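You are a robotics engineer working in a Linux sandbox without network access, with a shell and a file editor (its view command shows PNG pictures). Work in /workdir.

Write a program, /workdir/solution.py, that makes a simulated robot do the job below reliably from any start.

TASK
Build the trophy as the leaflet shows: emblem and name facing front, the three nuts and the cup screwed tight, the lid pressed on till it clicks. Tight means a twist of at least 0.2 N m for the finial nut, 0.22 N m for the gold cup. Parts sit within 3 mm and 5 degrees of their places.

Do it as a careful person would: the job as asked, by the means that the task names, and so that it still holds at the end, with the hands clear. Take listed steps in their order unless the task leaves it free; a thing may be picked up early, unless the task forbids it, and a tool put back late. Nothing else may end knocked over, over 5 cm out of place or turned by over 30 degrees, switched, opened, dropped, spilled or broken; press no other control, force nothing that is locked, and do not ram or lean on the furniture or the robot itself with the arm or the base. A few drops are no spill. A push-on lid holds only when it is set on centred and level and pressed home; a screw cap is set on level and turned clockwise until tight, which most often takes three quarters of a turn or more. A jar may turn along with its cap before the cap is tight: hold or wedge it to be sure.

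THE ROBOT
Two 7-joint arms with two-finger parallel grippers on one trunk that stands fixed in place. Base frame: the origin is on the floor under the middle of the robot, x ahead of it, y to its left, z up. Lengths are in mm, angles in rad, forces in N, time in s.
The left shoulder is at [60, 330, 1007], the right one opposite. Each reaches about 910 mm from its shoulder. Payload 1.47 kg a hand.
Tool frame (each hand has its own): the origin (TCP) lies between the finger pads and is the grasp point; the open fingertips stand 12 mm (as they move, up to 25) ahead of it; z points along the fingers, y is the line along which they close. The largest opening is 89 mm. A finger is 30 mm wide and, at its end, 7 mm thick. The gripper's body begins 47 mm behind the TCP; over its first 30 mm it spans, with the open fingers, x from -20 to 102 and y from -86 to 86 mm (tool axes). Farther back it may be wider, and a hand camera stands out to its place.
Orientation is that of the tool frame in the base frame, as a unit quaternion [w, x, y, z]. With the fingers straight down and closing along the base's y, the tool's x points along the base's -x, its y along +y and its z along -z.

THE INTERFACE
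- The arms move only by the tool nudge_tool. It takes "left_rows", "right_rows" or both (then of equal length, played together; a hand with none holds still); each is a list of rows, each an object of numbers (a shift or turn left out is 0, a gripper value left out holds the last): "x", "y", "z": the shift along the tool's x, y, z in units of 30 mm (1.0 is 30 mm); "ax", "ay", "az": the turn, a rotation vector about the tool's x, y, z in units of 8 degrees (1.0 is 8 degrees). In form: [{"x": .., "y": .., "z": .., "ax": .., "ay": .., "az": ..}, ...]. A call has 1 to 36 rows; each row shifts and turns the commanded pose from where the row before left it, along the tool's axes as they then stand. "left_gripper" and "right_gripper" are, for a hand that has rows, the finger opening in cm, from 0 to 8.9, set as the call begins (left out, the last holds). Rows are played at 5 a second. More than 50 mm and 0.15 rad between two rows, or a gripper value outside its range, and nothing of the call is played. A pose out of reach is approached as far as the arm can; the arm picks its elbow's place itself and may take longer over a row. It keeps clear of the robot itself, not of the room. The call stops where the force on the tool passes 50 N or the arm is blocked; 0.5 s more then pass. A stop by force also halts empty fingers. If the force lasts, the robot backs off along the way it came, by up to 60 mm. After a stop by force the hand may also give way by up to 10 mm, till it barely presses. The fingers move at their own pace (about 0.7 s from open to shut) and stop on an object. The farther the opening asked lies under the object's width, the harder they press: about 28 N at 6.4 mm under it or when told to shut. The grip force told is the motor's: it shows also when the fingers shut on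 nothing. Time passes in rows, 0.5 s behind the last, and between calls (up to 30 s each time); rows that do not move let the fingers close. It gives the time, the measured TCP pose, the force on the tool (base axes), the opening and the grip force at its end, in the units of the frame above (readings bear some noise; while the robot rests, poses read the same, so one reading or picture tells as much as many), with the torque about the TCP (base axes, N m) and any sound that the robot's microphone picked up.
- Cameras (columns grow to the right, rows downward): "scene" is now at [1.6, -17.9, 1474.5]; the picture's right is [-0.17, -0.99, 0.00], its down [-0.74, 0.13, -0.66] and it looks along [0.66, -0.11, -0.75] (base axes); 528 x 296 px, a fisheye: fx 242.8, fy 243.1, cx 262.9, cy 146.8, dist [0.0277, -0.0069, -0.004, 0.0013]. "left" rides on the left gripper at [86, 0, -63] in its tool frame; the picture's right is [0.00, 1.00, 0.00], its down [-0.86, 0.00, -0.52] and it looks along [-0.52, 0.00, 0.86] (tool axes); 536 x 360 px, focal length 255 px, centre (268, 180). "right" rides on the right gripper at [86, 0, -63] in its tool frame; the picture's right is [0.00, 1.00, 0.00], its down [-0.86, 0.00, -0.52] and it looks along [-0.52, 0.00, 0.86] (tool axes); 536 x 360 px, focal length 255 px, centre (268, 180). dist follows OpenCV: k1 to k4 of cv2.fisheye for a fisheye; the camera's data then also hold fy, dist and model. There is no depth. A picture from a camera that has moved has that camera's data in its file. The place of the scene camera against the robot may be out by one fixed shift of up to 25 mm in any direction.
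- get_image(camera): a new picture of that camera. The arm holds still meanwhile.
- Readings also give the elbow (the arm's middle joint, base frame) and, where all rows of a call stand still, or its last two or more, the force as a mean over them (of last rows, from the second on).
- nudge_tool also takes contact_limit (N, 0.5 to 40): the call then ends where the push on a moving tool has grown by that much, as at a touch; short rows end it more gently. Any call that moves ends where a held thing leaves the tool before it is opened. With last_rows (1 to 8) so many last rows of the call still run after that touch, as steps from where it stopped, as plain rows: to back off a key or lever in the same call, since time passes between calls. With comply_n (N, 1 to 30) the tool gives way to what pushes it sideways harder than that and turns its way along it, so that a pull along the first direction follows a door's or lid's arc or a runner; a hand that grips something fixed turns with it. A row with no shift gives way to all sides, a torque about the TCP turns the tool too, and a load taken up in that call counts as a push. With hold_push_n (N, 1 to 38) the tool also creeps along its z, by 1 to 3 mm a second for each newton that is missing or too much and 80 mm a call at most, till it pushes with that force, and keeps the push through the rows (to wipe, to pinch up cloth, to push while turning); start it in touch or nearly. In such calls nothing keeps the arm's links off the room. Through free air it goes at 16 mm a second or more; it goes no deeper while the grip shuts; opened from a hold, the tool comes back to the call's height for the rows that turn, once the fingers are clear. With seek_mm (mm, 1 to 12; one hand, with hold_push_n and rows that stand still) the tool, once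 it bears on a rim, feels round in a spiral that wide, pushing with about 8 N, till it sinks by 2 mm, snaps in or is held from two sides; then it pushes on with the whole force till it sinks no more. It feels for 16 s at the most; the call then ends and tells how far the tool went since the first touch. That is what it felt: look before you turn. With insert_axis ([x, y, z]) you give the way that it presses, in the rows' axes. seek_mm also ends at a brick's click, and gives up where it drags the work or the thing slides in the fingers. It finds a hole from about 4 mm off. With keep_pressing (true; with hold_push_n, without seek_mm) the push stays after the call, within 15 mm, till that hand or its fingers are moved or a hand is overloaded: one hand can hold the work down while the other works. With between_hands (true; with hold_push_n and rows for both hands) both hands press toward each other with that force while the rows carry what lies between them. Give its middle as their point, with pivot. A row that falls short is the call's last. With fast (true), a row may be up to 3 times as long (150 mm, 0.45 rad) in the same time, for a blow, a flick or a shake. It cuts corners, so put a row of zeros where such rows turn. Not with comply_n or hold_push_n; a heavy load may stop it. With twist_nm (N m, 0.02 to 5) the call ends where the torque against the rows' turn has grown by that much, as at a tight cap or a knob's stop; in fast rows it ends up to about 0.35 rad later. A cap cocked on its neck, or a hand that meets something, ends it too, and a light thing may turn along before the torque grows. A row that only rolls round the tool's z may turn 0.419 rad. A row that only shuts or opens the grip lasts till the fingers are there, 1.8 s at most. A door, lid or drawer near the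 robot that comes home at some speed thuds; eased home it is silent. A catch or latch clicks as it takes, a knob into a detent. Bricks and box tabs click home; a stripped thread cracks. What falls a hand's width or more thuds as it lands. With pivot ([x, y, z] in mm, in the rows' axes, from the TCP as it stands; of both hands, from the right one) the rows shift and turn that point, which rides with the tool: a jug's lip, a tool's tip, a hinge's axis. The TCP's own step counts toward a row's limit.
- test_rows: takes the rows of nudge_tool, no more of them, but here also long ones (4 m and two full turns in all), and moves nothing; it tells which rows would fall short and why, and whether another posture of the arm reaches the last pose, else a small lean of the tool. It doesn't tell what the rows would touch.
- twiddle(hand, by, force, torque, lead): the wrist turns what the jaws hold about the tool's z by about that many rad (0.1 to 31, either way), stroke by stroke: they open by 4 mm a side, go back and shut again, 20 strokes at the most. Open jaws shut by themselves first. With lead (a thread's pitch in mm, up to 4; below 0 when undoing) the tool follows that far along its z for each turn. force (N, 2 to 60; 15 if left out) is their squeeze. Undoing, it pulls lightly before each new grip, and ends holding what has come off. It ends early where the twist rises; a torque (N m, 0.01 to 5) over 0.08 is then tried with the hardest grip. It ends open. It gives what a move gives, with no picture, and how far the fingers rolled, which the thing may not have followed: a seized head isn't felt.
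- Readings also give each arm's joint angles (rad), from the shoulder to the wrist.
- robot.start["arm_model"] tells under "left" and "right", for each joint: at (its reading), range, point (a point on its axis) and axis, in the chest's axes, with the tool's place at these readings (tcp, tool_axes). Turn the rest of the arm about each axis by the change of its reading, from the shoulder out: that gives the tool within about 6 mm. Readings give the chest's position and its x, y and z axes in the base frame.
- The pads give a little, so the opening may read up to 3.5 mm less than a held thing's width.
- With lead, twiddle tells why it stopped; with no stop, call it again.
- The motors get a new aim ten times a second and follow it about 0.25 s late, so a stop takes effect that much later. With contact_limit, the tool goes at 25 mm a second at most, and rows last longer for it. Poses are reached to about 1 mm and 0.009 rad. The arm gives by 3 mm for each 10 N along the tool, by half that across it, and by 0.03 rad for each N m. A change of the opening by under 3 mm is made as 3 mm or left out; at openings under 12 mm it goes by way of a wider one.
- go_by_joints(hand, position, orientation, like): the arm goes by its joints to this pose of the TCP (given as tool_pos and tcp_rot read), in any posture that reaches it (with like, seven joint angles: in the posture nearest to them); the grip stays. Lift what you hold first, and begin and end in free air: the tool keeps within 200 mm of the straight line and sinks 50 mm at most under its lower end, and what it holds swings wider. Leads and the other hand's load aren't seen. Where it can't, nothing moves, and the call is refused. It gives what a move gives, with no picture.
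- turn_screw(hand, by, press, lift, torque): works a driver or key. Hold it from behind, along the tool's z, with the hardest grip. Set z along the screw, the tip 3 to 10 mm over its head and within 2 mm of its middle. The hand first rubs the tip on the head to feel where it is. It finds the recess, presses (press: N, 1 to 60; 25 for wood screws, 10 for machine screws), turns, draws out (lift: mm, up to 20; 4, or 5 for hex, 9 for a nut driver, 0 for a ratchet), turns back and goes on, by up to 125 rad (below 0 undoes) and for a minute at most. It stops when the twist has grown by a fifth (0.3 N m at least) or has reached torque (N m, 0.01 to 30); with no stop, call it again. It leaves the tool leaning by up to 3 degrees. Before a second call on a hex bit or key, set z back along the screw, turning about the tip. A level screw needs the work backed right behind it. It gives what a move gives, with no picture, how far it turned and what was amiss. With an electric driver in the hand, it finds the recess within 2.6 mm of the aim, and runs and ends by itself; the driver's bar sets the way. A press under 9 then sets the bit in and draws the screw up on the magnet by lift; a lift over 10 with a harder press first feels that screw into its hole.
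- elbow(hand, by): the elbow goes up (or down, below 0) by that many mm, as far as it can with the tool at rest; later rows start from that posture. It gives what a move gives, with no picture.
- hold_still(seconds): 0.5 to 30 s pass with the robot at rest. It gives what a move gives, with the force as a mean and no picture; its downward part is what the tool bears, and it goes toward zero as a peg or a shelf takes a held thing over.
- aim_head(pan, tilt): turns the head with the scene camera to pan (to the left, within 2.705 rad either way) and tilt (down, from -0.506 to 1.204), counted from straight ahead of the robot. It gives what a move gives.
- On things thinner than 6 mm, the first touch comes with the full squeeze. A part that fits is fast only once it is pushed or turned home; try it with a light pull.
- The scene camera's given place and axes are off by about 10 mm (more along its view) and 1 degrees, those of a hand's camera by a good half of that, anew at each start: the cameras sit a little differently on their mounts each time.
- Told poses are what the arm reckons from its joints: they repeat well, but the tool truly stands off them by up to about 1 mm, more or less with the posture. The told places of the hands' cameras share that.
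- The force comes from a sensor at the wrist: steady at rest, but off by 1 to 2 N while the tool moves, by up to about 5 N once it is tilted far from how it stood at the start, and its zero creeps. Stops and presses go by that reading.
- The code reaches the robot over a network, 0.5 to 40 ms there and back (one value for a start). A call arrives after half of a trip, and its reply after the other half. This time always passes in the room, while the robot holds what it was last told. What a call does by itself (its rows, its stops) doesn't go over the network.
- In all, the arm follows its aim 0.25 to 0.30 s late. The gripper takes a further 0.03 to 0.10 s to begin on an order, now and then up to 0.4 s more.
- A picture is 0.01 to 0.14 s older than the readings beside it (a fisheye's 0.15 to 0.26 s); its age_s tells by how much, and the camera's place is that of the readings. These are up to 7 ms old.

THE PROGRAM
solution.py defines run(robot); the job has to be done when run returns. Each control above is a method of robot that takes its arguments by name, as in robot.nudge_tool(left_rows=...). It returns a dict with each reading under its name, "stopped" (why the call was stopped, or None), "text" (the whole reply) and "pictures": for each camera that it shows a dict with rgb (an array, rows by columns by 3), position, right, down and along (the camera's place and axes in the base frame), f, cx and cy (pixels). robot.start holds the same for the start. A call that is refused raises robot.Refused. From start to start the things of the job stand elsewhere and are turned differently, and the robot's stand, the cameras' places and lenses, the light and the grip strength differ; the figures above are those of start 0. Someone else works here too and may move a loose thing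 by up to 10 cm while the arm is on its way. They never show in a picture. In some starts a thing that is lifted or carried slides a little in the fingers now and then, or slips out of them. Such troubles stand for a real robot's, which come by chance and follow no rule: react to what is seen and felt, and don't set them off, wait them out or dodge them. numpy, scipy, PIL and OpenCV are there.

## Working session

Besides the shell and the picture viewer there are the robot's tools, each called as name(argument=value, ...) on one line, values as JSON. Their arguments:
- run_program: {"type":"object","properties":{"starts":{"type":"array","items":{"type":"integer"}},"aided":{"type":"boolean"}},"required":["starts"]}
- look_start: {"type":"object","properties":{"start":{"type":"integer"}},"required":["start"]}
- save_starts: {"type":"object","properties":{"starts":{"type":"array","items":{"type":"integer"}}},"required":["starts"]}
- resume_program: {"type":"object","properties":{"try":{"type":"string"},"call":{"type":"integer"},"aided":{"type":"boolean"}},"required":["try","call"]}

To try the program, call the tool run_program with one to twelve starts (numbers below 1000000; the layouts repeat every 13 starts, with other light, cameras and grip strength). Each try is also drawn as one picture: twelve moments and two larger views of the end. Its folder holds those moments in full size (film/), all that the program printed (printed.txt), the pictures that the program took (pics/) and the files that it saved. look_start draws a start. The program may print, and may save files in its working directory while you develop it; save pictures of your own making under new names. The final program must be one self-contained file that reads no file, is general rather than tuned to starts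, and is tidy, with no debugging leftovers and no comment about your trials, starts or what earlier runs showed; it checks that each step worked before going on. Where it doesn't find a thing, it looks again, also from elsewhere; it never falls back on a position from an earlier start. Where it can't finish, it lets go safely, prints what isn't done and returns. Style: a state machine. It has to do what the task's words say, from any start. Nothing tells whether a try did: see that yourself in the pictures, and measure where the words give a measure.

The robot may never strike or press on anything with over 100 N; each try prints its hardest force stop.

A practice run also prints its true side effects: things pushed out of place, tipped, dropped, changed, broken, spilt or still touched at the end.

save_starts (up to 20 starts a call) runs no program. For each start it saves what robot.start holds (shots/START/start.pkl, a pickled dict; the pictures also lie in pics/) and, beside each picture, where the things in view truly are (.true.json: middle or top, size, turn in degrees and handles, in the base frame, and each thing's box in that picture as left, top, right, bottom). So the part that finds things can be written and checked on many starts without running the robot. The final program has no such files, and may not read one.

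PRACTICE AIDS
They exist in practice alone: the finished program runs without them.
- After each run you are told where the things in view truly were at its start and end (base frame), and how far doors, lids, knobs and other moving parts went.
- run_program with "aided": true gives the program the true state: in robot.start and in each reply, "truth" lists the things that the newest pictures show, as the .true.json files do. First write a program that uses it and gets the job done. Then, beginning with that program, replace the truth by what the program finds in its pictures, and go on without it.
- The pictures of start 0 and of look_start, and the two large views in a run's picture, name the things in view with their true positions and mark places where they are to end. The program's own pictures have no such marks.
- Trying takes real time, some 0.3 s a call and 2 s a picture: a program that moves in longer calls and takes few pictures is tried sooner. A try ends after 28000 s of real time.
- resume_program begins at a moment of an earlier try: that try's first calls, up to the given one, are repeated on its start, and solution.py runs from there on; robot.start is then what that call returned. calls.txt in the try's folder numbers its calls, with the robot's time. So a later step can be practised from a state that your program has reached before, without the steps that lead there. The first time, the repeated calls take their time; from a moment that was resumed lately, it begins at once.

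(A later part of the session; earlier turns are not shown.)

```bash
cd /workdir && cat src/e_plan.py
```

```text
# ---------------------------------------------------------------- the leaflet

class Grip:
    """A way to hold a part: its width there, the fingertips' height on it, and how the hand may stand to it.

    `bearings` are the hand's azimuths against the part's own axes, None if any will do.
    `square` tells that the fingers turn the part square to themselves; `play` is how far they open to let go.
    """

    def __init__(self, width, low, tilts, bearings=None, square=False, play=10):
        self.width, self.low, self.tilts, self.bearings, self.square, self.play = width, low, tilts, bearings, square, play
        self.opening = min(width + 18, 89)

    def tool(self, part, azimuth, tilt):
        back, R = np.clip(tilt / 3.5, -8, 8), pointing(azimuth, tilt)
        height = self.low + (16 - abs(back)) * abs(math.sin(math.radians(tilt)))
        return Pose(part.p + height * Z - R @ (-back, 0, fingertip(self.width)), R)

    def tilted(self, tilts):
        return Grip(self.width, self.low, tilts, self.bearings, self.square, self.play)


class Clasp(Grip):
    """A way to hold a part however it lies: about a point of its axis, closing across that axis or along it.

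    `lean` is how far from upright the part may be let go, and still come to stand.
    """

    def __init__(self, width, height, lean=0, bearings=range(0, 360, 15), lengthwise=False):
        super().__init__(width, height, range(-180, 180, 10), (0, 180) if lengthwise else bearings, square=True)
        self.centre, self.lean, self.axes = height * Z, lean, turn(X, 90 * lengthwise)
        self.opening = min(width + (28 if width > 50 else 16), 89)
        aside, depth = np.array(list(itertools.product((0, 6, -6, 10, -10, 13, -13, 15, -15), (10, 7, 5, 3, 1.2)))).T
        self.offsets = np.c_[aside, 0 * aside, fingertip(width) - depth]  # where that point may lie between the pads
        self.firmness = np.minimum(16 - abs(aside), 7) + np.minimum(depth, 7)


MILD, ANY = (0, 8, 16, 24, 32), (0, 8, 16, 24, 32, 40, 44, 48, -12, -24)
GRIPS = {PLATE: Grip(4.2, 16, [0], (-90, 90), square=True), MEDALLION: Grip(9, 48, [0], (-90, 90), square=True, play=6),
         RING: Grip(35, 1.5, MILD), GREEN_COLUMN: Grip(26, 44, MILD), BLUE_COLUMN: Grip(26, 44, MILD),
         DECK: Grip(33.5, 12.5, MILD), NUT: Grip(25.7, 3, [0]), STEM: Grip(30.8, 1.5, MILD), COLLAR: Grip(29, 1.5, MILD),
         CUP: Grip(60.8, 45, [0], [*range(60, 121, 15), *range(-120, -59, 15)], play=17),
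         LID: Grip(14.6, 18.5, MILD)}
SHIFTING_GRIPS = {shape: grip.tilted(ANY) for shape, grip in GRIPS.items() if shape is not PLATE}
SHIFTING_GRIPS[MEDALLION] = Grip(42, 26, ANY, (0, 180), square=True)
SHIFTING_GRIPS[CUP] = Grip(60.8, 50, ANY, [*range(45, 136, 9), *range(-135, -44, 9)])
COLUMN_CLASPS = Clasp(26, 56), Clasp(26, 42), Clasp(26, 25), Clasp(69.8, 35, lengthwise=True)
CLASPS = {PLATE: [Clasp(4.2, 26, 0, (-90, 90)), *(Clasp(80, height, 0, (0, 180)) for height in (20, 32))],
          MEDALLION: [Clasp(9, 50, 0, (-90, 90)), Clasp(42, 35.7, 10, (0, 180)), Clasp(22, 9, 10, (0, 90, 180, 270))],
          RING: [Clasp(35, 6, 50), Clasp(11.7, 6, lengthwise=True)], COLLAR: [Clasp(29, 5, 50), Clasp(9.7, 5, lengthwise=True)],
          GREEN_COLUMN: COLUMN_CLASPS, BLUE_COLUMN: COLUMN_CLASPS, DECK: [Clasp(33.5, 22.5, 10)], NUT: [Clasp(25.7, 7, 40)],
          STEM: [Clasp(30.8, 3, 30)], CUP: [Clasp(60.8, 56, 10), Clasp(60.8, 64.5, 10)],
          LID: [Clasp(60.4, 6.5, 50), Clasp(14.6, 26, 20)]}


class Step:
    """One part to fit. `seat` is its place on the base; `entry` is how far above that it meets its rod, slot or thread.

    `drop` is how far above the seat the hand has to stop; `yaws` are the turns at which the part may be set on.
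    """

    def __init__(self, where, shape, seat, entry, drop=0, yaws=range(-165, 166, 15), finish='slide'):
        self.name, self.shape, self.seat = f'{where} {shape.name}'.strip(), shape, np.array(seat, float)
        self.entry, self.drop, self.yaws, self.finish = entry, drop, yaws, finish


def on_rods(tier, shapes, height, **details):
    return [Step(f'{tier} {where}'.strip(), shape, rod + height * Z, ROD_TOP - height, **details)
            for where, shape, rod in zip(('rear', 'right', 'left'), shapes, RODS)]


STEPS = [Step('', PLATE, (SLOT_X, 0, SLAB_TOP), 7.5, yaws=[0], finish='slot'),
         Step('', MEDALLION, (0, 0, SLAB_TOP), 7.5, drop=1.5, yaws=[0], finish='slot'),
         *on_rods('lower', [RING] * 3, SLAB_TOP, drop=48),
         *on_rods('', [GREEN_COLUMN, BLUE_COLUMN, BLUE_COLUMN], 41),
         *on_rods('upper', [RING] * 3, 111),
         Step('', DECK, 123 * Z, 18, yaws=(0, 120, -120)),
         *on_rods('', [NUT] * 3, 132.5, drop=8.5, yaws=[160], finish='screw'),
         Step('', STEM, 147.5 * Z, 43.5),
         Step('', COLLAR, 173.3 * Z, 17.7),
         Step('', CUP, 183 * Z, 8, drop=8, yaws=[34], finish='screw'),
         Step('', LID, 244.2 * Z, 4.8, finish='press')]


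# ---------------------------------------------------------------- planning

WORK = np.array([635, -56, 0])  # where the base is within an upright hand's reach, and still wholly on the table
FRONT, RIGHT, LEFT = 546, -630, 590  # the table's edges
PICK_HOVER, SEAT_HOVER = 55, 14


class Bench:
    """What is known of the table: the base with the parts fitted to it, the loose things, the leaflet behind."""

    def __init__(self):
        self.table, self.base, self.fitted, self.loose = 740, None, [], []
        self.deck_shift = np.zeros(3)  # the deck has some play on the rods
        self.passing = []  # things that are about where they are taken to be, and have yet to be looked at
        self.last_held = {}  # for each kind, its pose when it last left the fingers
        self.failures = []  # the stances of plans that went wrong
        self.dead_ends = []  # the spots that were searched in vain
        self.ys = np.arange(-60, 520, 12)
        self.back = np.full(len(self.ys), 765.0)  # up to this x, the table is known to be free of the leaflet

    def seat(self, step, yaw=0):
        on_deck = step.seat[2] > 120 and flat(step.seat) < 1
        return (self.base.pose @ upright(step.seat, yaw)).shifted(self.deck_shift * on_deck)

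    @property
    def trophy(self):
        return [self.base] + [Thing(step.shape, self.seat(step)) for step in self.fitted] if self.base else []

    def solids(self, things=None):
        return [points for thing in (self.trophy + self.loose if things is None else things) for points in thing.solids]

    def obstacles(self, without=None):
        leaflet = [np.c_[self.back + 0.55 * h, self.ys, np.full(len(self.ys), self.table + h)] for h in range(0, 300, 12)]
        return np.vstack(leaflet + [thing.skin for thing in self.trophy + self.loose + self.passing if thing is not without])

    def missing(self):
        """The kinds of which not every one is accounted for."""
        shapes = [thing.shape for thing in self.trophy + self.loose]
        return [kind for kind, count in KIT.items() if shapes.count(kind) < count]

    def lacking(self):
        return [kind for kind in self.missing() if kind is not HOLDER]

    def add(self, thing):
        """Takes over a thing that has been found; says whether one of its kind was missing."""
        x, y, _ = thing.middle
        if thing.shape is FULL_HOLDER:
            return self.add(Thing(HOLDER, thing.pose)) and self.add(Thing(PLATE, thing.pose.shifted(6 * Z)))
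        if thing.shape not in self.missing() or not (FRONT - 15 < x < 1000 and RIGHT < y < LEFT + 90):
            return False
        if self.in_holder(thing):
            thing.pose.p[2] = self.table + 6
        if thing.shape is PLATE and thing.pose.lean > 45 and PLATE in self.last_held:  # it topples over its long edge
            thing = max(thing, thing.flipped(X), key=lambda plate: plate.pose.R[:, 1] @ self.last_held[PLATE].R[:, 1])
        if thing.shape is BASE:
            self.base = thing
        else:
            self.loose.append(thing)
            self.back = np.maximum(self.back, x + 25 - 0.35 * abs(self.ys - y))
        return True

    def in_holder(self, thing):
        return thing.shape is PLATE and thing.pose.lean < 1 and any(
            flat(thing.pose.p - holder.pose.p) < 6 for holder in self.spares(HOLDER))

    def confirm(self, views, thing, covers=()):
        """Says whether the views show a loose thing at its place, and sets that place right if so."""
        if not self.in_holder(thing):
            return shows(views, thing, covers)
        whole = Thing(FULL_HOLDER, thing.pose.shifted(-6 * Z))
        there = shows(views, whole, covers)
        thing.pose = whole.pose.shifted(6 * Z)
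        return there

    def forget(self, thing):
        self.loose = [other for other in self.loose if other is not thing]

    def doubt(self, thing):
        """Has a loose thing looked for anew."""
        if thing in self.loose:
            self.forget(thing)
            self.passing = [thing]

    def review(self, views, extra):
        """Drops the things that the views no longer show, and adds the missing ones that can only stand upright."""
        known = self.trophy + extra + self.loose

        def stays(thing):
            others = [other for other in known if other is not thing and other.shape not in (BASE, DECK, HOLDER)]
            return self.confirm(views, thing, self.solids(others))

        self.loose = list(filter(stays, self.loose))
        if self.base and not self.fitted and not extra and not stays(self.base):
            self.base = None
        kinds = [kind for kind in self.missing() if kind in (BASE, HOLDER)] if known else LAID_OUT
        if HOLDER in kinds and PLATE in self.missing():
            kinds.append(FULL_HOLDER)
        for thing in survey(views, kinds, self.table, coloured_solids(self.trophy + self.loose)):
            self.add(thing)

    def resting_places(self):
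        """Points just above the table, and all over the trophy."""
        table = box(np.arange(FRONT - 5, 960, 5), np.arange(RIGHT, LEFT + 90, 5), self.table + np.array([3, 12, 21]))
        span = np.arange(-100, 101, 5)
        return np.vstack([table, self.base.pose(box(span, span, np.arange(33, 160, 9)))])

    def spares(self, shape):
        return [thing for thing in self.loose if thing.shape is shape]

    def fallen(self):
        return [thing for thing in self.loose if thing.pose.lean > 1 or thing.pose.p[2] > self.table + 8]

    def neighbours(self, thing):
        """The loose things that stand close to this one, the nearest first."""
        tree = cKDTree(thing.skin[:, :2])
        gaps = {other: tree.query(other.skin[:, :2])[0].min() for other in self.loose if other is not thing}
        return sorted((other for other in gaps if gaps[other] < 40), key=gaps.get)

    def zone(self, centre, radius):
        """A round patch of the table, short of the leaflet."""
        points = lathe((radius, self.table), at=centre * (1, 1, 0))
        points[:, 0] = np.minimum(points[:, 0], np.interp(points[:, 1], self.ys, self.back, left=2000))
        return points

    @property
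    def base_placed(self):
        return bool(self.fitted) or (flat(self.base.pose.p - WORK) < 3 and abs(self.base.pose.yaw) < 3)

    def sweep(self):
        """The corners of the base where it stands and at the work place."""
        corners = box((-88, 82), (-81, 81), [0])
        return np.vstack([self.base.pose(corners), corners + WORK + self.table * Z])

    def sweep_gap(self, points):
        sides = ConvexHull(self.sweep()[:, :2]).equations
        return (points[..., :2] @ sides[:, :2].T + sides[:, 2]).max(-1)

    def in_the_way(self):
        """The loose things that the base would push, or that would be hard to take once the trophy stands beside them."""
        return [thing for thing in self.loose if self.sweep_gap(thing.skin).min() < (-2 if thing.shape is DECK else 10)
                or flat(thing.pose.p - WORK) < 138]

    def free_spots(self, thing, arm):
        """Places for a thing that leave room round it and that the arm reaches with an upright hand, the best first."""
        radius = thing.shape.radius
        spots = box(np.arange(FRONT, 780, 15), np.arange(RIGHT, 500, 15), [self.table])
        gaps = cKDTree(self.obstacles(thing)[:, :2]).query(spots[:, :2])[0]
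        gaps = np.min([gaps, spots[:, 0] - FRONT, spots[:, 1] - RIGHT], 0) - radius
        merits = np.minimum(gaps, 45) - 0.05 * np.linalg.norm(spots - thing.pose.p, axis=1)
        apart = (np.linalg.norm((spots - WORK)[:, :2], axis=1) > 150 + radius) & (self.sweep_gap(spots) > 35 + radius)
        for i in np.argsort(-merits):
            if apart[i] and gaps[i] > 15 and arm.slack(Pose(spots[i] + 150 * Z, pointing(0))) > 15:
                yield spots[i]

    def route(self, arm, goal, opening):
        """The lowest clear way to a pose, as the poses of its rise and those of the rest."""
        points = self.obstacles()
        tree = cKDTree(points) if arm.load else None
        hanging = arm.load.skin if arm.load else box((-16, 16), (-50, 50), [25])

        def gap(poses, width):
            gaps = [arm.room(pose, width, points) for pose in poses]
            gaps += [tree.query(pose(hanging), distance_upper_bound=25)[0].min() for pose in poses if tree]
            return min(gaps, default=25)

        best, tried = (4, None), None
        for height in range(40 if arm.load else 85, 400, 15):
            lifts = [max(self.table + height - end(hanging)[:, 2].min(), 0) for end in (arm.aim, goal)]
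            if lifts == tried:
                continue
            tried, first, last = lifts, arm.aim.shifted(lifts[0] * Z), goal.shifted(lifts[1] * Z)
            rise, over, fall = ([arm.within_reach(pose) for pose in arm.line(b, step, a)] if needed else []
                                for a, b, step, needed in ((arm.aim, first, 22, lifts[0]), (first, last, 30, True),
                                                           (last, goal, 22, lifts[1])))
            least = min(gap(over, max(opening, arm.opening)), gap(rise, arm.opening) + 9, gap(fall, opening) + 9)
            if least > best[0]:
                best = least, (rise, over + fall)
            if least > 12:
                break
        if best[1] is None:
            raise Trouble(f'there is no clear way for the {arm.name} hand')
        return best[1]


class Plan:
    """How an arm takes a thing, and where it takes it: to a step's seat, or to a spot on the table in some attitude."""

    def __init__(self, arm, thing, grip, tool, attitude=np.eye(3)):
        self.arm, self.thing, self.grip, self.attitude = arm, thing, grip, attitude
        self.step = self.place = None
        any_way_round = not thing.shape.period and not isinstance(grip, Clasp)
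        self.facing = upright((0, 0, 0), (azimuth_of(tool) - thing.pose.yaw) * any_way_round)
        self.hold = tool.inverse @ self.part
        self.stance = thing.shape, arm, round(tilt_of(tool.R) / 8), round(azimuth_of(tool) / 30)

    @property
    def part(self):
        """The part's pose where it is; a round one that stands counts as facing the hand's way."""
        return self.thing.pose @ self.facing

    @property
    def tool(self):
        return self.part @ self.hold.inverse

    @property
    def manner(self):
        """What all plans share that hold the part alike."""
        return self.arm, self.thing.shape, *np.round(self.hold.R, 2).flat


def feasible(bench, options):
    """Of the options (effort, plan), those within reach: the ones with ample room first, and among them the easiest."""
    rated = []
    for effort, plan in options:
        arm, tool = plan.arm, plan.tool
        slack = min(arm.slack(tool), arm.slack(tool.shifted(PICK_HOVER * Z)))
        if slack > 1:
            effort += (0.08 * abs(azimuth_of(tool) - arm.radial(tool.p)) + max(12 - slack, 0)
                       + 0.05 * abs(tool.p[1] - arm.shoulder[1]) + 0.1 * flat(plan.part.p - WORK)
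                       + 5 * bench.failures.count(plan.stance))
            rated.append((effort, plan))
    obstacles, tight = functools.cache(bench.obstacles), []
    for _, plan in sorted(rated, key=lambda entry: entry[0]):
        tools = [plan.tool.shifted(h * Z) for h in (0, 28, PICK_HOVER)]
        gap = min(plan.arm.room(tool, plan.grip.opening, obstacles(plan.thing)) for tool in tools)
        if gap > 13:
            yield plan
        elif gap > 3:
            tight.append((gap - bench.failures.count(plan.stance), plan))
    for _, plan in sorted(tight, key=lambda entry: -entry[0]):
        yield plan


def picks(arms, things, grip):
    """The options for taking one of these standing things."""
    for thing, arm, tilt in itertools.product(things, arms, grip.tilts):
        for azimuth in [thing.pose.yaw + b for b in grip.bearings] if grip.bearings else range(-165, 166, 15):
            yield abs(tilt), Plan(arm, thing, grip, grip.tool(thing.pose, azimuth, tilt))


def rightings(bench, arms, thing, stand):
    """The options for taking a fallen thing so that it can be stood up or, if not `stand`, be laid on its side."""
    shape, points = thing.shape, thing.skin
    lying = thing.pose.lean if abs(thing.pose.lean - 90) < 20 else 90

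    def passes(tool, clasp):
        return clearance(tool, clasp.width + 8, points) > 0.5 and all(
            clearance(tool.shifted(h * Z), clasp.opening, points) > 1.5 for h in (0, 10, 20, 35))

    for clasp in CLASPS[shape]:
        for aside, angle in itertools.product(clasp.bearings, clasp.tilts):
            grasp = clasp.axes @ pointing(aside, angle)  # the tool's axes in the part's
            first = thing.pose.R @ grasp
            if abs(first[2, 1]) > 0.55 or not -36 < tilt_of(first) < 82:
                continue
            ways = {}
            for last in (pointing(0, tilt) for tilt in range(-30, 81, 10)):
                place = laid(shape, bench.table * Z, last @ grasp.T)
                if place.lean > clasp.lean + 1 if stand else abs(place.lean - lying) > 6:
                    continue
                effort = (tilt_of(first) ** 2 + tilt_of(last) ** 2) / 150 + 0.3 * place.lean * stand + 60 * abs(first[2, 1])
                lowest = np.min([pose(clasp.centre)[2] - clasp.offsets @ R[2] - underhang(R, clasp.width)
                                 for pose, R in ((thing.pose, first), (place, last))], 0)
                for i in np.flatnonzero(lowest > bench.table + 0.4):
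                    way = effort - 3 * clasp.firmness[i], i, place.R
                    ways[clasp.offsets[i, 0]] = min(way, ways.get(clasp.offsets[i, 0], way), key=lambda w: w[0])
            for effort, i, attitude in sorted(ways.values(), key=lambda w: w[0]):
                tool = Pose(thing.pose(clasp.centre) - first @ clasp.offsets[i], first)
                if passes(tool, clasp):
                    yield from ((effort, Plan(arm, thing, clasp, tool, attitude)) for arm in arms)
                    break


def landing(arm, hold, opening, places, heights, obstacles):
    """The best of these poses for a held part that has to pass through the heights above it; None if none will do."""
    best = -np.inf, None
    for place in places:
        tools = [(place @ hold.inverse).shifted(h * Z) for h in heights]
        slack = min(map(arm.slack, tools))
        if slack > 0:
            gap = min(arm.room(tool, opening, obstacles) for tool in tools)
            merit = min(gap, 12) + min(slack, 12) / 2 - 0.03 * abs(azimuth_of(tools[0]) - arm.radial(place.p))
            if gap > 1 and merit > best[0]:
                best = merit, place
    return best[1]


def first_with_place(plans, place_for):
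    """The first of the plans for which a place is found; None if there is none."""
    failed = set()
    for plan in plans:
        if plan.manner not in failed:
            plan.place = place_for(plan)
            if plan.place:
                return plan
            failed.add(plan.manner)
    return None


def plan_step(bench, arms, step, spares):
    """A plan that takes a spare part straight to the step's seat."""
    grip, seats = GRIPS[step.shape], [bench.seat(step, yaw) for yaw in step.yaws]

    def seat_for(plan):
        plan.step = step
        if step.finish == 'screw' and plan.hold.inverse.yaw + step.yaws[0] < 0:
            return None  # the wrist would have no room left to turn
        return landing(plan.arm, plan.hold, grip.width + grip.play, seats, (step.drop, step.entry + SEAT_HOVER),
                       bench.obstacles(plan.thing))

    return first_with_place(feasible(bench, picks(arms, spares, grip)), seat_for)


def spot_for(bench, arms, plan):
    """Where the plan's part can be set down, handy for what is to be done with it next; None if there is no such place."""
    arm, thing, obstacles = plan.arm, plan.thing, bench.obstacles(plan.thing)
    home = arms[1] if thing.shape in (DECK, NUT, STEM, COLLAR, CUP, LID) else arms[0]

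    def any_way(spot, user):
        return range(-180, 180, 20)

    def top_aside(spot, user):  # the top of a lying part points to where a hand can lean over to take it
        hands = [Pose(spot + 25 * Z, pointing(user.radial(spot) + aside, -30)) for aside in (-100, -70, -40, 40, 70, 100)]
        return [azimuth_of(hand) - bearing(plan.attitude[:, 2]) for hand in hands
                if user.slack(hand.shifted(70 * Z)) > 5 and user.room(hand, 89, obstacles) > 10]

    users = [home] + [arm] * (isinstance(plan.grip, Clasp) and arm is not home)
    for yaws, user in itertools.product([top_aside] * (Pose(R=plan.attitude).lean > 60) + [any_way], users):
        for spot in itertools.islice(bench.free_spots(thing, user), 50):
            places = [laid(thing.shape, spot, turn(Z, yaw) @ plan.attitude) for yaw in yaws(spot, user)]
            place = landing(arm, plan.hold, plan.grip.opening, places, (0, PICK_HOVER), obstacles)
            if place:
                return place
    return None


def plan_shift(bench, arms, things):
    """A plan that sets one of these standing things down at a handier place."""
    plans = (plan for thing in things if thing.shape in SHIFTING_GRIPS and thing not in bench.fallen()
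             for plan in feasible(bench, picks(arms, [thing], SHIFTING_GRIPS[thing.shape])))
    return first_with_place(plans, functools.partial(spot_for, bench, arms))


def plan_righting(bench, arms, thing):
    """A plan that stands a fallen thing up, or else lays it down so that it can be stood up next."""
    plans = (plan for stand in (True, False) for plan in feasible(bench, rightings(bench, arms, thing, stand)))
    return first_with_place(plans, functools.partial(spot_for, bench, arms))
```

```bash
cd /workdir && cat src/c_vision.py
```

```text
# ---------------------------------------------------------------- vision

def fingertip(opening):
    """How far the fingertips stand ahead of the TCP: they swing on a parallel linkage."""
    return math.sqrt(55 ** 2 - (opening / 2 - 9) ** 2) - 30


class Mount:
    """The correction to a hand camera's told place, in the camera's own axes."""

    def __init__(self):
        self.pose, self.known = Pose(), False


class View:
    """A hand camera's picture, with the channels in which the parts' edges show."""

    def __init__(self, picture, mount, tool, opening):
        u, _, vt = np.linalg.svd(np.c_[picture['right'], picture['down'], picture['along']])
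        self.told, self.mount = Pose(picture['position'], u @ vt), mount
        self.f, self.centre = picture['f'], np.array([picture['cx'], picture['cy']]) - 0.5
        self.tool, self.opening = tool, opening

        rgb = picture['rgb'].astype(np.float32)
        high, low = rgb.max(2), rgb.min(2)
        table = (high - low < 0.25 * high) & (high < 250) & (high > 0.6 * np.percentile(high, 80))
        white = np.median(rgb[table], 0) if table.sum() > 500 else np.full(3, 200, np.float32)
        rgb = cv2.GaussianBlur(rgb * (200 / white), (0, 0), 0.6)
        r, g, b = rgb.transpose(2, 0, 1)
        light = rgb.max(2)
        yellow = (r + g) / 2 - b
        warmth = yellow / (light + 20)
        green = g - b > 1.08 * (r - b)
        self.masks = {'gold': (warmth > 0.2) & ~green, 'green': (warmth > 0.2) & green,
                      'blue': warmth < -0.14, 'dark': (light < 155) & (abs(warmth) < 0.2),
                      'print': (warmth < 0.05) & (high < 240)}
        self.coloured = self.masks['gold'] & (r - g < 0.85 * (g - b)) | self.masks['green'] | self.masks['blue']
        chroma = yellow / np.sqrt(200 * (light + 20))
        inked = ndimage.grey_closing(np.max([chroma, -1.5 * chroma, (130 - light) / 150], 0), 5)  # gold with blue print
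        self.masks['inked'] = inked > 0.1
        self.channels = {'gold': chroma, 'green': chroma, 'blue': -chroma, 'dark': -light / 200, 'inked': inked}
        self.size = light.shape

    @property
    def camera(self):
        return self.told @ self.mount.pose

    def project(self, points):
        local = self.camera.inverse(points)
        return self.centre + self.f * local[..., :2] / np.maximum(local[..., 2:], 5)

    def ray(self, pixel):
        ray = self.camera.R @ np.append((np.asarray(pixel) - self.centre) / self.f, 1)
        return ray / np.linalg.norm(ray)

    def on_level(self, pixel, z):
        """Where a pixel's ray meets the height z."""
        eye, ray = self.camera.p, self.ray(pixel)
        return eye + ray * (z - eye[2]) / min(ray[2], -0.05)

    def draw(self, solids):
        """The pixels that these convex point sets cover."""
        image = np.zeros(self.size, np.uint8)
        for points in solids:
            hull = cv2.convexHull(np.round(self.project(points) * 16).astype(np.int32))
            cv2.fillConvexPoly(image, hull, 1, shift=4)
        return image > 0

    def fingers(self):
        """The pixels that the fingers may cover."""
        m, half, tip = (1 if self.mount.known else 8), self.opening / 2, fingertip(self.opening)
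        return self.draw(self.tool(np.vstack([box((-16 - m, 16 + m), (s * (half - m), s * (half + 8 + m)), [tip + m]),
                                              box((-16 - m, 16 + m), (s * (half - m), s * (half + 20 + m)), [-45])]))
                         for s in (1, -1))

    def hidden(self, covers=(), margin=1):
        """The pixels that the fingers or these solids may cover."""
        return cv2.dilate((self.fingers() | self.draw(covers)).view(np.uint8), np.ones((2 * margin + 1,) * 2)) > 0

    def fingertips(self):
        """The two fingers' ends as a thing, to be held against the picture."""
        half = self.opening / 2
        solids = [(tint, box((-x, x), (s * (half + y0), s * (half + y1)), zs)) for s in (1, -1)
                  for tint, x, y0, y1, zs in (('dark', 14, 0, 2, (1.1, 30)), ('dark', 16.1, 2, 7, (1.8, 30)),
                                              (None, 16, 2, 13, (15, 60)), (None, 16, -1, 13, (27, 60)))]
        return Thing(Shape('fingertips', solids), self.tool @ Pose(fingertip(self.opening) * Z, turn(X, 180)))

    def sample(self, image, pixels):
        return ndimage.map_coordinates(image, [pixels[..., 1], pixels[..., 0]], order=1, mode='nearest')

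    def contains(self, pixels, margin=3):
        return ((pixels > margin) & (pixels < np.array(self.size[::-1]) - 1 - margin)).all(-1)


class Edges:
    """A thing's outline in one view, each point matched to the nearest edge of its colour."""

    SHRINK = {'gold': 0.8, 'green': 0.8, 'blue': 1.2, 'dark': 0, 'inked': 0.6}  # px by which blur draws an edge inward

    def __init__(self, view, thing, hidden, span):
        shape = thing.shape
        pieces = shape.solids + shape.holes
        hulls = [self.hull(view, thing.pose(points)) for _, points in pieces]
        eye = thing.pose.inverse(view.camera.p)
        found = []
        for i, (tint, points) in enumerate(pieces):
            is_hole = i >= len(shape.solids)
            if tint is None or (is_hole and (eye[2] - points[0, 2]) * (points[0, 2] - 0.1) < 0):
                continue
            local, normals = self.along(points, *hulls[i])
            pixels = view.project(thing.pose(local))
            seen = view.contains(pixels) & (view.sample(hidden, pixels) < 0.1)
            for j, (other, solid) in enumerate(shape.solids):
                covers = solid[:, 2].max() > points[:, 2].max() + 1 or (other == tint and not is_hole)
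                if j != i and covers:
                    seen &= ~self.inside(hulls[j][1], pixels, 1.5 if other != tint else 0.5)
            shrunk = pixels[seen] - normals[seen] * (0.6 if is_hole else self.SHRINK[tint])
            offsets, strength = self.search(view, view.channels[tint], shrunk, normals[seen],
                                            min(span, 4) if is_hole else span)
            found.append((local[seen], normals[seen], pixels[seen] + offsets[:, None] * normals[seen],
                          offsets, strength, np.full(seen.sum(), is_hole)))
        self.local, self.normals, self.pixels, self.offsets, self.strength, self.of_hole = map(np.concatenate, zip(*found))
        self.weights = np.clip((self.strength - 0.015) / 0.03, 0, 1)

    @staticmethod
    def hull(view, points):
        pixels = view.project(points)
        order = cv2.convexHull(pixels.astype(np.float32), returnPoints=False, clockwise=False)[:, 0]
        return order, pixels[order]

    @staticmethod
    def along(points, order, corners):
        """Evenly spaced points on a hull, with their outward normals in the picture."""
        sides = np.roll(corners, -1, 0) - corners
        lengths = np.linalg.norm(sides, axis=1) + 1e-9
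        ends = np.cumsum(lengths)
        at = np.linspace(0, ends[-1], int(np.clip(ends[-1] / 2, 12, 160)), endpoint=False)
        k = np.searchsorted(ends, at, side='right')
        share = (1 - (ends[k] - at) / lengths[k])[:, None]
        local = points[order[k]] * (1 - share) + points[np.roll(order, -1)[k]] * share
        return local, sides[k][:, ::-1] * (1, -1) / lengths[k, None]

    @staticmethod
    def inside(corners, pixels, margin):
        sides = np.roll(corners, -1, 0) - corners
        normals = sides[:, ::-1] * (1, -1) / (np.linalg.norm(sides, axis=1)[:, None] + 1e-9)
        return (pixels @ normals.T - (corners * normals).sum(1)).max(1) < margin

    @staticmethod
    def search(view, channel, pixels, normals, span):
        """The steepest fall of the channel along each normal, to a fraction of a pixel."""
        steps = np.arange(-span - 1.5, span + 1.6, 0.5)
        profile = view.sample(channel, pixels[:, None] + normals[:, None] * steps[:, None])
        fall = ndimage.gaussian_filter1d((profile[:, :-2] - profile[:, 2:]), 1, axis=1)
        a, b, c, steps = fall[:, :-2], fall[:, 1:-1], fall[:, 2:], steps[2:-2]
        peaks = b * ((b >= a) & (b >= c))
        best = np.arange(len(pixels)), (peaks / (1 + (steps / (1.5 * span)) ** 2)).argmax(1)
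        fraction = np.clip((a - c)[best] / np.minimum((a - 2 * b + c)[best], -1e-6), -1, 1)
        return steps[best[1]] + 0.25 * fraction, peaks[best]

    def response(self):
        """How much edge lies near the outline."""
        return (np.minimum(self.strength, 0.12) * np.where(self.of_hole, 3, 1)).sum()

    def agreement(self):
        """The share of the visible outline that lies on an edge, and how many points are visible."""
        outer = ~self.of_hole
        return ((abs(self.offsets) < 1.3) & (self.weights > 0.3) & outer).sum() / max(outer.sum(), 1), outer.sum()


def freedom(x=0, y=0, z=0, rx=0, ry=0, rz=0, axes=np.eye(3)):
    """The motions that a fit may give a thing, each scaled by its likely size (mm, degrees)."""
    sizes = np.array([x, y, z, *np.radians([rx, ry, rz])])
    return (np.kron(np.eye(2), axes) * sizes)[:, sizes > 0]


def jacobian(view, points, normals, about):
    """Misfit of outline points across their edges, and its change with a twist about a point."""
    camera = view.camera
    q = camera.inverse(points)
    slope = np.c_[normals, -(normals * q[:, :2]).sum(1) / q[:, 2]] * (view.f / q[:, 2:]) @ camera.R.T
    return np.c_[slope, np.cross(points - about, slope)]


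def fit(views, things, freedoms, spans=(6, 3, 2, 2), covers=(), mount=None):
    """Moves the things (and a camera's mount, if given) till their outlines lie on the views' edges.

    Returns, for each thing, the share of its outline that matches and the number of points seen.
    """
    hidden = [view.hidden(covers).astype(np.float32) for view in views]
    starts = np.cumsum([0] + [f.shape[1] for f in freedoms])
    count = starts[-1] + (6 if mount else 0)
    mount_sizes = np.array([4, 4, 4, 0.012, 0.012, 0.012])
    moved = np.zeros(count)
    for span in (*spans, None):
        matches = [(view, i, thing, Edges(view, thing, mask, span or 2)) for view, mask in zip(views, hidden)
                   for i, thing in enumerate(things) if view.contains(view.project(thing.middle), -60)]
        if span is None:
            break
        if mount:
            matches += [(view, None, tips, Edges(view, tips, 0 * hidden[0], 1.5 * span))
                        for view, tips in ((view, view.fingertips()) for view in views)]
        for _ in range(3):
            H, g = np.eye(count), moved.copy()
            for view, i, thing, edges in matches:
                points = thing.pose(edges.local)
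                misfit = ((view.project(points) - edges.pixels) * edges.normals).sum(1)
                J = np.zeros((len(misfit), count))
                if i is not None:
                    J[:, starts[i]:starts[i + 1]] = jacobian(view, points, edges.normals, thing.middle) @ freedoms[i]
                if mount:
                    J[:, -6:] = (-jacobian(view, points, edges.normals, view.camera.p)
                                 @ np.kron(np.eye(2), view.camera.R) * mount_sizes)
                w = edges.weights / (1 + (misfit / (0.3 * span)) ** 2)
                H += J.T @ (J * w[:, None])
                g += J.T @ (w * misfit)
            step = -np.linalg.solve(H, g)
            moved += step
            for i, thing in enumerate(things):
                twist = freedoms[i] @ step[starts[i]:starts[i + 1]]
                thing.pose = thing.pose.twisted(twist[:3], twist[3:], thing.middle)
            if mount:
                twist = step[-6:] * mount_sizes
                mount.pose = mount.pose @ Pose().twisted(twist[:3], twist[3:], np.zeros(3))
    tally = np.zeros((len(things), 2))
    for _, i, _, edges in matches:
        share, seen = edges.agreement()
        tally[i] += share * seen, seen
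    return [(float(good / max(seen, 1)), int(seen)) for good, seen in tally]


def on_table(thing):
    return freedom(x=5, y=5, rz=8 if thing.shape.period or thing.pose.lean > 1 else 0)


class Blob:
    """A patch of one tint in a view, to which shapes can be held."""

    def __init__(self, view, pixels, blind):
        self.view, self.pixels, self.blind = view, pixels, blind
        self.area, self.centre = self.measure(pixels)

    @staticmethod
    def measure(pixels):
        m = cv2.moments(pixels.view(np.uint8), True)
        return m['m00'], np.array([m['m10'], m['m01']]) / max(m['m00'], 1)

    def overlap(self, thing):
        """Shared area over joint area, the ratio of the areas, and the centre of the thing's patch."""
        patch = self.view.draw(map(thing.pose, thing.shape.marks)) & ~self.blind
        area, centre = self.measure(patch)
        shared = np.count_nonzero(patch & self.pixels)
        return shared / (area + self.area - shared), area / self.area, centre

    def match(self, shape, table):
        """The shape, standing where it covers this blob best, and how well; None if it doesn't suit."""
        view, level = self.view, table + np.vstack(shape.marks)[:, 2].mean()
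        whole = len(shape.marks) == len(shape.solids)
        foot = view.on_level(self.centre, level) * (1, 1, 0) + table * Z
        best, thing = 0.5 if whole else 0.3, None
        for yaw in range(-90, 90, 15) if shape.period and whole else [0]:
            trial = Thing(shape, upright(foot, yaw))
            _, ratio, centre = self.overlap(trial)
            if not 0.3 < ratio < 3.3:
                break
            trial.pose.p += view.on_level(self.centre, level) - view.on_level(centre, level)
            overlap = self.overlap(trial)[0]
            if overlap > best:
                best, thing = overlap, trial
        if thing is None or coverage(thing, {view: self.blind}) < 0.55:
            return None
        if not whole:
            fit([view], [thing], [freedom(x=5, y=5)], spans=(8, 4) if shape is DECK else (3,))
            thing = best_turned(thing, {view: self.blind})
        (share, seen), = fit([view], [thing], [on_table(thing)], spans=(7, 4, 2))
        score = (share + (self.overlap(thing)[0] if whole else coverage(thing, {view: self.blind}))) / 2
        return (score + (not whole), thing) if seen >= 20 and score > 0.7 else None


def best_turned(thing, blinds):
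    """The standing thing, turned as its edges show it; `blinds` gives the views, each with its hidden pixels."""
    shape, hidden = thing.shape, {view: blind.astype(np.float32) for view, blind in blinds.items()}
    trials = [Thing(shape, upright(thing.pose.p, yaw - shape.period / 2)) for yaw in range(0, shape.period, 5)]
    return max(trials, key=lambda trial: sum(Edges(view, trial, hidden[view], 3).response() for view in hidden))


def coverage(thing, blinds):
    """The share of the thing's visible pixels that have one of its tints."""
    tinted = visible = 0
    for view, blind in blinds.items():
        patch = view.draw(thing.pose(points) for tint, points in thing.shape.solids if tint) & ~blind
        tinted += np.count_nonzero(patch & np.any([view.masks[tint] for tint in thing.shape.tints], 0))
        visible += np.count_nonzero(patch)
    return tinted / max(visible, 1)


def detect(view, shapes, table, covers=()):
    """What stands on the table in this view, as (score, thing), the best reading of each blob."""
    blind, found = view.hidden(covers, 3 if covers else 0), []
    for tint in {shape.tint for shape in shapes}:
        mask = cv2.morphologyEx((view.masks[tint] & ~blind).view(np.uint8), cv2.MORPH_CLOSE, np.ones((3, 3)))
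        for contour in cv2.findContours(mask, cv2.RETR_EXTERNAL, cv2.CHAIN_APPROX_SIMPLE)[0]:
            if cv2.contourArea(contour) < 90:
                continue
            blob = Blob(view, (cv2.drawContours(np.zeros_like(mask), [contour], -1, 1, -1) > 0) & ~blind, blind)
            readings = filter(None, (blob.match(shape, table) for shape in shapes if shape.tint == tint))
            found += sorted(readings, key=lambda reading: -reading[0])[:1]
    return found


def gather(views, shapes, table, covers=()):
    """The things that the views show: (thing, {view: where that view alone puts it}), the surest first."""
    groups = []
    sightings = [(score, thing, view) for view in views for score, thing in detect(view, shapes, table, covers)]
    for _, thing, view in sorted(sightings, key=lambda sighting: -sighting[0]):
        for first, places in groups:
            if first.shape is thing.shape and view not in places and flat(first.middle - thing.middle) < 24:
                places[view] = thing.middle
                break
        else:
            groups.append((thing, {view: thing.middle}))
    return groups


def calibrate(views, table):
    """Sets a hand camera's mount so that its views agree. Returns the table's height, None if they don't."""
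    mount = views[0].mount
    groups = [group for group in gather(views, LAID_OUT, table) if len(group[1]) > 1 and group[0].shape in LANDMARKS]
    if len(groups) < 3:
        return None
    sights = [(view, i, view.project(p)) for i, (_, places) in enumerate(groups) for view, p in places.items()]
    middles = np.array([thing.middle for thing, _ in groups])

    def misfit(x):
        mount.pose = Pose().twisted(x[:3], x[3:6] / 300, np.zeros(3))
        points = middles + np.c_[x[6:].reshape(-1, 2), np.zeros(len(middles))]
        return np.concatenate([view.project(points[i]) - pixel for view, i, pixel in sights] + [x / 8])

    x = least_squares(misfit, np.zeros(6 + 2 * len(groups)), loss='soft_l1').x
    misfit(x)
    things = [Thing(thing.shape, thing.pose.shifted((*shift, 0))) for (thing, _), shift in zip(groups, x[6:].reshape(-1, 2))]
    scores = fit(views, things, [freedom(x=5, y=5, z=3)] * len(things), spans=(5, 4, 3, 2), mount=mount)
    things = [thing for thing, (share, _) in zip(things, scores) if share > 0.65]
    if len(things) < 3:
        return None
    mount.known = True
    level = np.median([thing.pose.p[2] for thing in things])
    table = level if abs(level - table) > 4 else table
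    for thing in things:
        thing.pose.p[2] = table
    fit(views, things, [freedom(x=5, y=5)] * len(things), spans=(2, 2), mount=mount)
    return table


def survey(views, shapes, table, covers=()):
    """The things on which two or more views agree, the best first; none of them overlap."""
    rated = []
    for thing, places in gather(views, shapes, table, covers):
        fit(list(places), [thing], [on_table(thing)], spans=(3, 2), covers=covers)
        (share, _), = fit(views, [thing], [on_table(thing)], spans=(2,), covers=covers)
        if share > 0.4 and len(places) > 1:
            rated.append((share + 0.05 * min(len(places), 4) + (thing.shape in (BASE, DECK)), thing))
    things = []
    for _, thing in sorted(rated, key=lambda pair: -pair[0]):
        if all(flat(thing.middle - other.middle) > (70 if other.shape in (BASE, DECK) else 20) for other in things):
            thing.pose = upright(thing.pose.p, wrap(thing.pose.yaw, thing.shape.period or 1))
            things.append(thing)
    return things


def shows(views, thing, covers=(), least=1.15):
    """Says whether the views show the thing at its place, and sets that place right if so."""
    trial = Thing(thing.shape, thing.pose)
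    (share, seen), = fit(views, [trial], [on_table(thing)], covers=covers)
    there = seen > 15 and share + coverage(trial, {view: view.hidden(covers) for view in views}) > least
    if there:
        thing.pose = trial.pose
    return there


def strays(view, zone, known):
    """Says whether the view shows something coloured in a zone of the table, other than the known solids."""
    tinted = np.any([view.masks[tint] for tint in ('gold', 'green', 'blue')], 0)
    odd = tinted & view.draw([zone]) & ~view.hidden(known, 6)
    return np.count_nonzero(cv2.erode(odd.view(np.uint8), np.ones((4, 4)))) > 40


# ---------------------------------------------------------------- finding what has fallen or been moved

def coloured_solids(things):
    return [thing.pose(points) for thing in things for tint, points in thing.shape.solids
            if tint != 'dark' and thing.shape is not HOLDER]


def clues(views, known, points):
    """The places among these points at which the views agree on something coloured and unknown, the clearest first."""
    coloured, solids = coloured_solids(known), [solid for thing in known for solid in thing.solids]
    votes = np.zeros((2, len(points)))
    for view in views:
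        pixels = view.project(points)
        inside = view.contains(pixels)
        columns, rows = np.round(pixels[inside]).astype(int).T
        votes[0, inside] += (view.coloured & ~view.hidden(coloured, 3))[rows, columns]
        votes[1, inside] += ~(view.coloured | view.hidden(solids))[rows, columns]
    likely = (votes[0] >= 2) & (votes[0] >= 3 * votes[1])
    points, weights, places = points[likely], (votes[0] - 1.5 * votes[1])[likely] ** 3, []
    while len(points):
        distances = np.linalg.norm((points - points[weights.argmax()]) * (1, 1, 0.5), axis=1)
        near = distances < 30
        places.append((weights[near].sum(), np.average(points[near], 0, weights[near])))
        points, weights = points[distances > 55], weights[distances > 55]
    return [place for weight, place in sorted(places, key=lambda entry: -entry[0]) if weight > 40]


def blob_near(view, spot, covers):
    """The coloured patch that a view shows round a spot."""
    blind = view.hidden(covers, 2)
    mask = cv2.morphologyEx((view.coloured & ~blind).view(np.uint8), cv2.MORPH_CLOSE, np.ones((3, 3)))
    labels = ndimage.label(cv2.morphologyEx(ndimage.binary_fill_holes(mask).view(np.uint8), cv2.MORPH_OPEN, np.ones((3, 3))))[0]
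    near = labels[view.draw([lathe((22, -10), (22, 10), at=spot)])]
    return Blob(view, np.isin(labels, near[near > 0]) & ~blind, blind)


def attitudes(shape):
    leans = (0, 20) if shape is DECK else range(0, 91 if shape.reversible else 181, 30)
    for lean, roll in itertools.product(leans, range(0, 180, 45) if shape.period == 180 else [0]):
        for yaw in range(0, 360, 20) if lean % 180 else range(0, 45, 15) if shape.period == 180 else [0]:
            yield turn(Z, yaw) @ turn(Y, lean) @ turn(Z, roll)


def plain_rests(thing, table):
    """The poses near the thing's in which it stands upright or lies flat."""
    shape, pose, (x, y, _) = thing.shape, thing.pose, thing.middle
    if pose.lean < 45:
        return [upright((x, y, level), pose.yaw) for level in [pose.p[2]] * int(thing.bottom > table + 4) + [table]]
    if shape.reversible and pose.lean > 70:
        return [laid(shape, np.array([x, y, table]), turn(Z, bearing(pose.R[:, 2])) @ turn(Y, 90))]
    return []


def examine(views, spot, shapes, known, table):
    """The one of these shapes, in whatever attitude, that the views show near a spot; None if none suits."""
    covers = coloured_solids(known)
    blobs = [blob for blob in (blob_near(view, spot, covers) for view in views) if blob.area > 60]
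    if len(blobs) < 2:
        return None
    across = [np.eye(3) - np.outer(ray, ray) for ray in (blob.view.ray(blob.centre) for blob in blobs)]
    centre = np.linalg.solve(sum(across), sum(A @ blob.view.camera.p for A, blob in zip(across, blobs)))

    def overlap(thing):
        return np.mean([blob.overlap(thing)[0] for blob in blobs])

    def rated(thing, free):
        (share, _), = fit(views, [thing], [free], spans=(10, 7, 4, 3, 2), covers=covers)
        if thing.bottom > table + 2.5 and supports.query(thing.skin)[0].min() > 4:  # nothing floats
            thing.pose = thing.pose.shifted((table - thing.bottom) * Z)
            (share, _), = fit(views, [thing], [on_table(thing)], spans=(4, 2), covers=covers)
        return (share + overlap(thing)) / 2 - 0.03 * max(table - 2 - thing.bottom, 0), thing

    readings, supports = [], cKDTree(np.vstack([thing.skin for thing in known]))
    for shape in shapes:
        middle = np.vstack([skin(points) for points in shape.marks]).mean(0)
        trials = sorted((Thing(shape, Pose(centre - R @ middle, R)) for R in attitudes(shape)), key=overlap)
        readings += [rated(trial, freedom(5, 5, 5, 15, 15, 15)) for trial in trials[-8:]]
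    score, thing = max(readings, key=lambda reading: reading[0])
    if thing.shape.reversible and thing.pose.lean > 90:
        thing = thing.flipped(X)
    for pose in plain_rests(thing, table):
        resting = Thing(thing.shape, pose)
        if thing.shape is DECK:
            resting = best_turned(resting, {blob.view: blob.blind for blob in blobs})
        resting_score = rated(resting, on_table(resting))[0]
        if resting_score > score - 0.06:
            score, thing = resting_score, resting
    if not thing.shape.period:
        thing.pose = Pose(thing.pose.p, turn(Z, bearing(thing.pose.R[:, 2])) @ turn(Y, thing.pose.lean))
    if thing.bottom < table + 2.5:
        thing.pose = thing.pose.shifted((table - thing.bottom) * Z)
    if thing.shape.face is not None:
        thing = max(thing, thing.flipped(Z), key=lambda trial: faces_show(views, trial))
    return thing if score > 0.55 else None


def faces_show(views, thing):
    """How far the views bear out that the thing's front is where it is taken to be, and not at its back."""
    evidence = 0
    for view, (side, sign) in itertools.product(views, ((thing, 1), (thing.flipped(Z), -1))):
        face = side.pose(thing.shape.face)
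        if (view.camera.p - face[0]) @ side.pose.R[:, 0] < 0:
            patch = view.draw([face]) & ~view.hidden()
            evidence += sign * (3 * np.count_nonzero(patch & view.masks['print']) - np.count_nonzero(patch & view.masks['gold']))
    return evidence
```

```bash
cd /workdir && ls runs | tail -30; cat my/cup.py my/nut.py my/sum.sh my/c.sh my/ed.py; ls runs/029_start18 | head -20
```

```text
024_start26
024_start28
024_start29
024_start30
024_start32
024_start36
025_start28
026_start0
026_start1
026_start2
026_start3
027_start0
027_start1
027_start2
027_start3
028_start1
028_start2
028_start5
029_start14
029_start17
029_start18
029_start20
029_start23
029_start25
029_start28
029_start29
029_start32
029_start34
029_start35
029_start37
import re,sys,glob
for run in sys.argv[1:]:
    L=open(f'/workdir/runs/{run}/log.txt').read()
    for m in re.finditer(r'== start_thread \[17\](.*?)(== inspect|!! TR)',L,re.S):
        out=[]
        for l in m[1].split('\n'):
            if l.startswith('=='): out.append('|'+l[3:7])
            g=re.search(r'nu r rows=(\d+)(.*?) > \[.*?, .*?, (.*?)\] F \[(.*?), (.*?), .*?\] Mz (\S+) w (\S+)',l)
            if g:
                st=re.search(r'stopped in row (\d+)',l)
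                if 'twist' in g[2]: out.append('%s%s(w%s Mz%s)'%('S',st and '!'+st[1] or '',g[7][:-2],g[6]) if st or g[1]!='11' else 's'+g[7][1:])
                elif '|tigh' in out and g[1]=='1' and 'grip' not in g[2]: out.append(g[6].replace('0.','.'))
                elif int(g[1])>5 and len(out)==0 and 'conta' not in g[2]: out.append('first%s'%g[1])
        print(run[-7:],' '.join(out)[:260])
import re,sys
for run in sys.argv[1:]:
    L=open(f'/workdir/runs/{run}/log.txt').read(); res=[]
    for m in re.finditer(r'== wind \[1[234]\](.*?)(== inspect|!! TR)',L,re.S):
        n=len(re.findall('twist=',m[1])); st=re.findall(r'stopped in row (\d+)',m[1]); tw=re.findall(r'torqu=(\S+).*?rolled: (\S+)(.*)',m[1])
        res.append('%d!%s '%(n,st[0] if st else '')+','.join('%s/%s%s'%(a[1:],b[:4],'T' if 'torque asked' in c else 'r' if 'twist' in c else '') for a,b,c in tw))
    print(run[-2:],' | '.join(res))
#!/bin/sh
# brief log of runs
for d in "$@"; do echo "--- $d"; grep -E '^(==|!!|####|END|    examine|   stock|[0-9]+ go)' runs/$d/log.txt | grep -v -E '^== (inspect|choose|set_down|ready|take_stock|recover)|^[12] go' | sed -E "s/ +/ /g; s/\. / /g; s/\.\]/]/g; s/lean 0 top>0 //; s/\('[a-z ]+', /(/; s/\.0([,\)]|\])/\1/g" | cut -c1-200; done
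#!/bin/sh
sed -E 's/ +/ /g; s/\.0([],\) ]|$)/\1/g; s/gripp/g/; s/ nu r / /; s/ nu l / L /; s/ t [0-9.]+//; s/stopped in row ([0-9]+) \([a-z]+ hand\):/STOP\1/; s/the torque grew by the amount asked/twist/' | cut -c1-${1:-170}
def sub(f, a, b, n=1):
    s=open(f).read(); assert s.count(a)>=1, (f,a); assert n==0 or s.count(a)==n,(f,a,s.count(a)); open(f,'w').write(s.replace(a,b))
def cut(f, a, b, new):
    s=open(f).read(); i=s.index(a); j=s.index(b,i) if b else len(s); open(f,'w').write(s[:i]+new+s[j:])
calls.txt
film
film.png
log.txt
p0004_left.pkl
p0006_left.pkl
p0008_left.pkl
p0010_left.pkl
p0012_left.pkl
p0014_left.pkl
p0017_right.pkl
p0019_right.pkl
p0021_right.pkl
p0023_right.pkl
p0025_right.pkl
p0027_right.pkl
p0029_right.pkl
p0041_right.pkl
p0043_right.pkl
p0045_right.pkl
```

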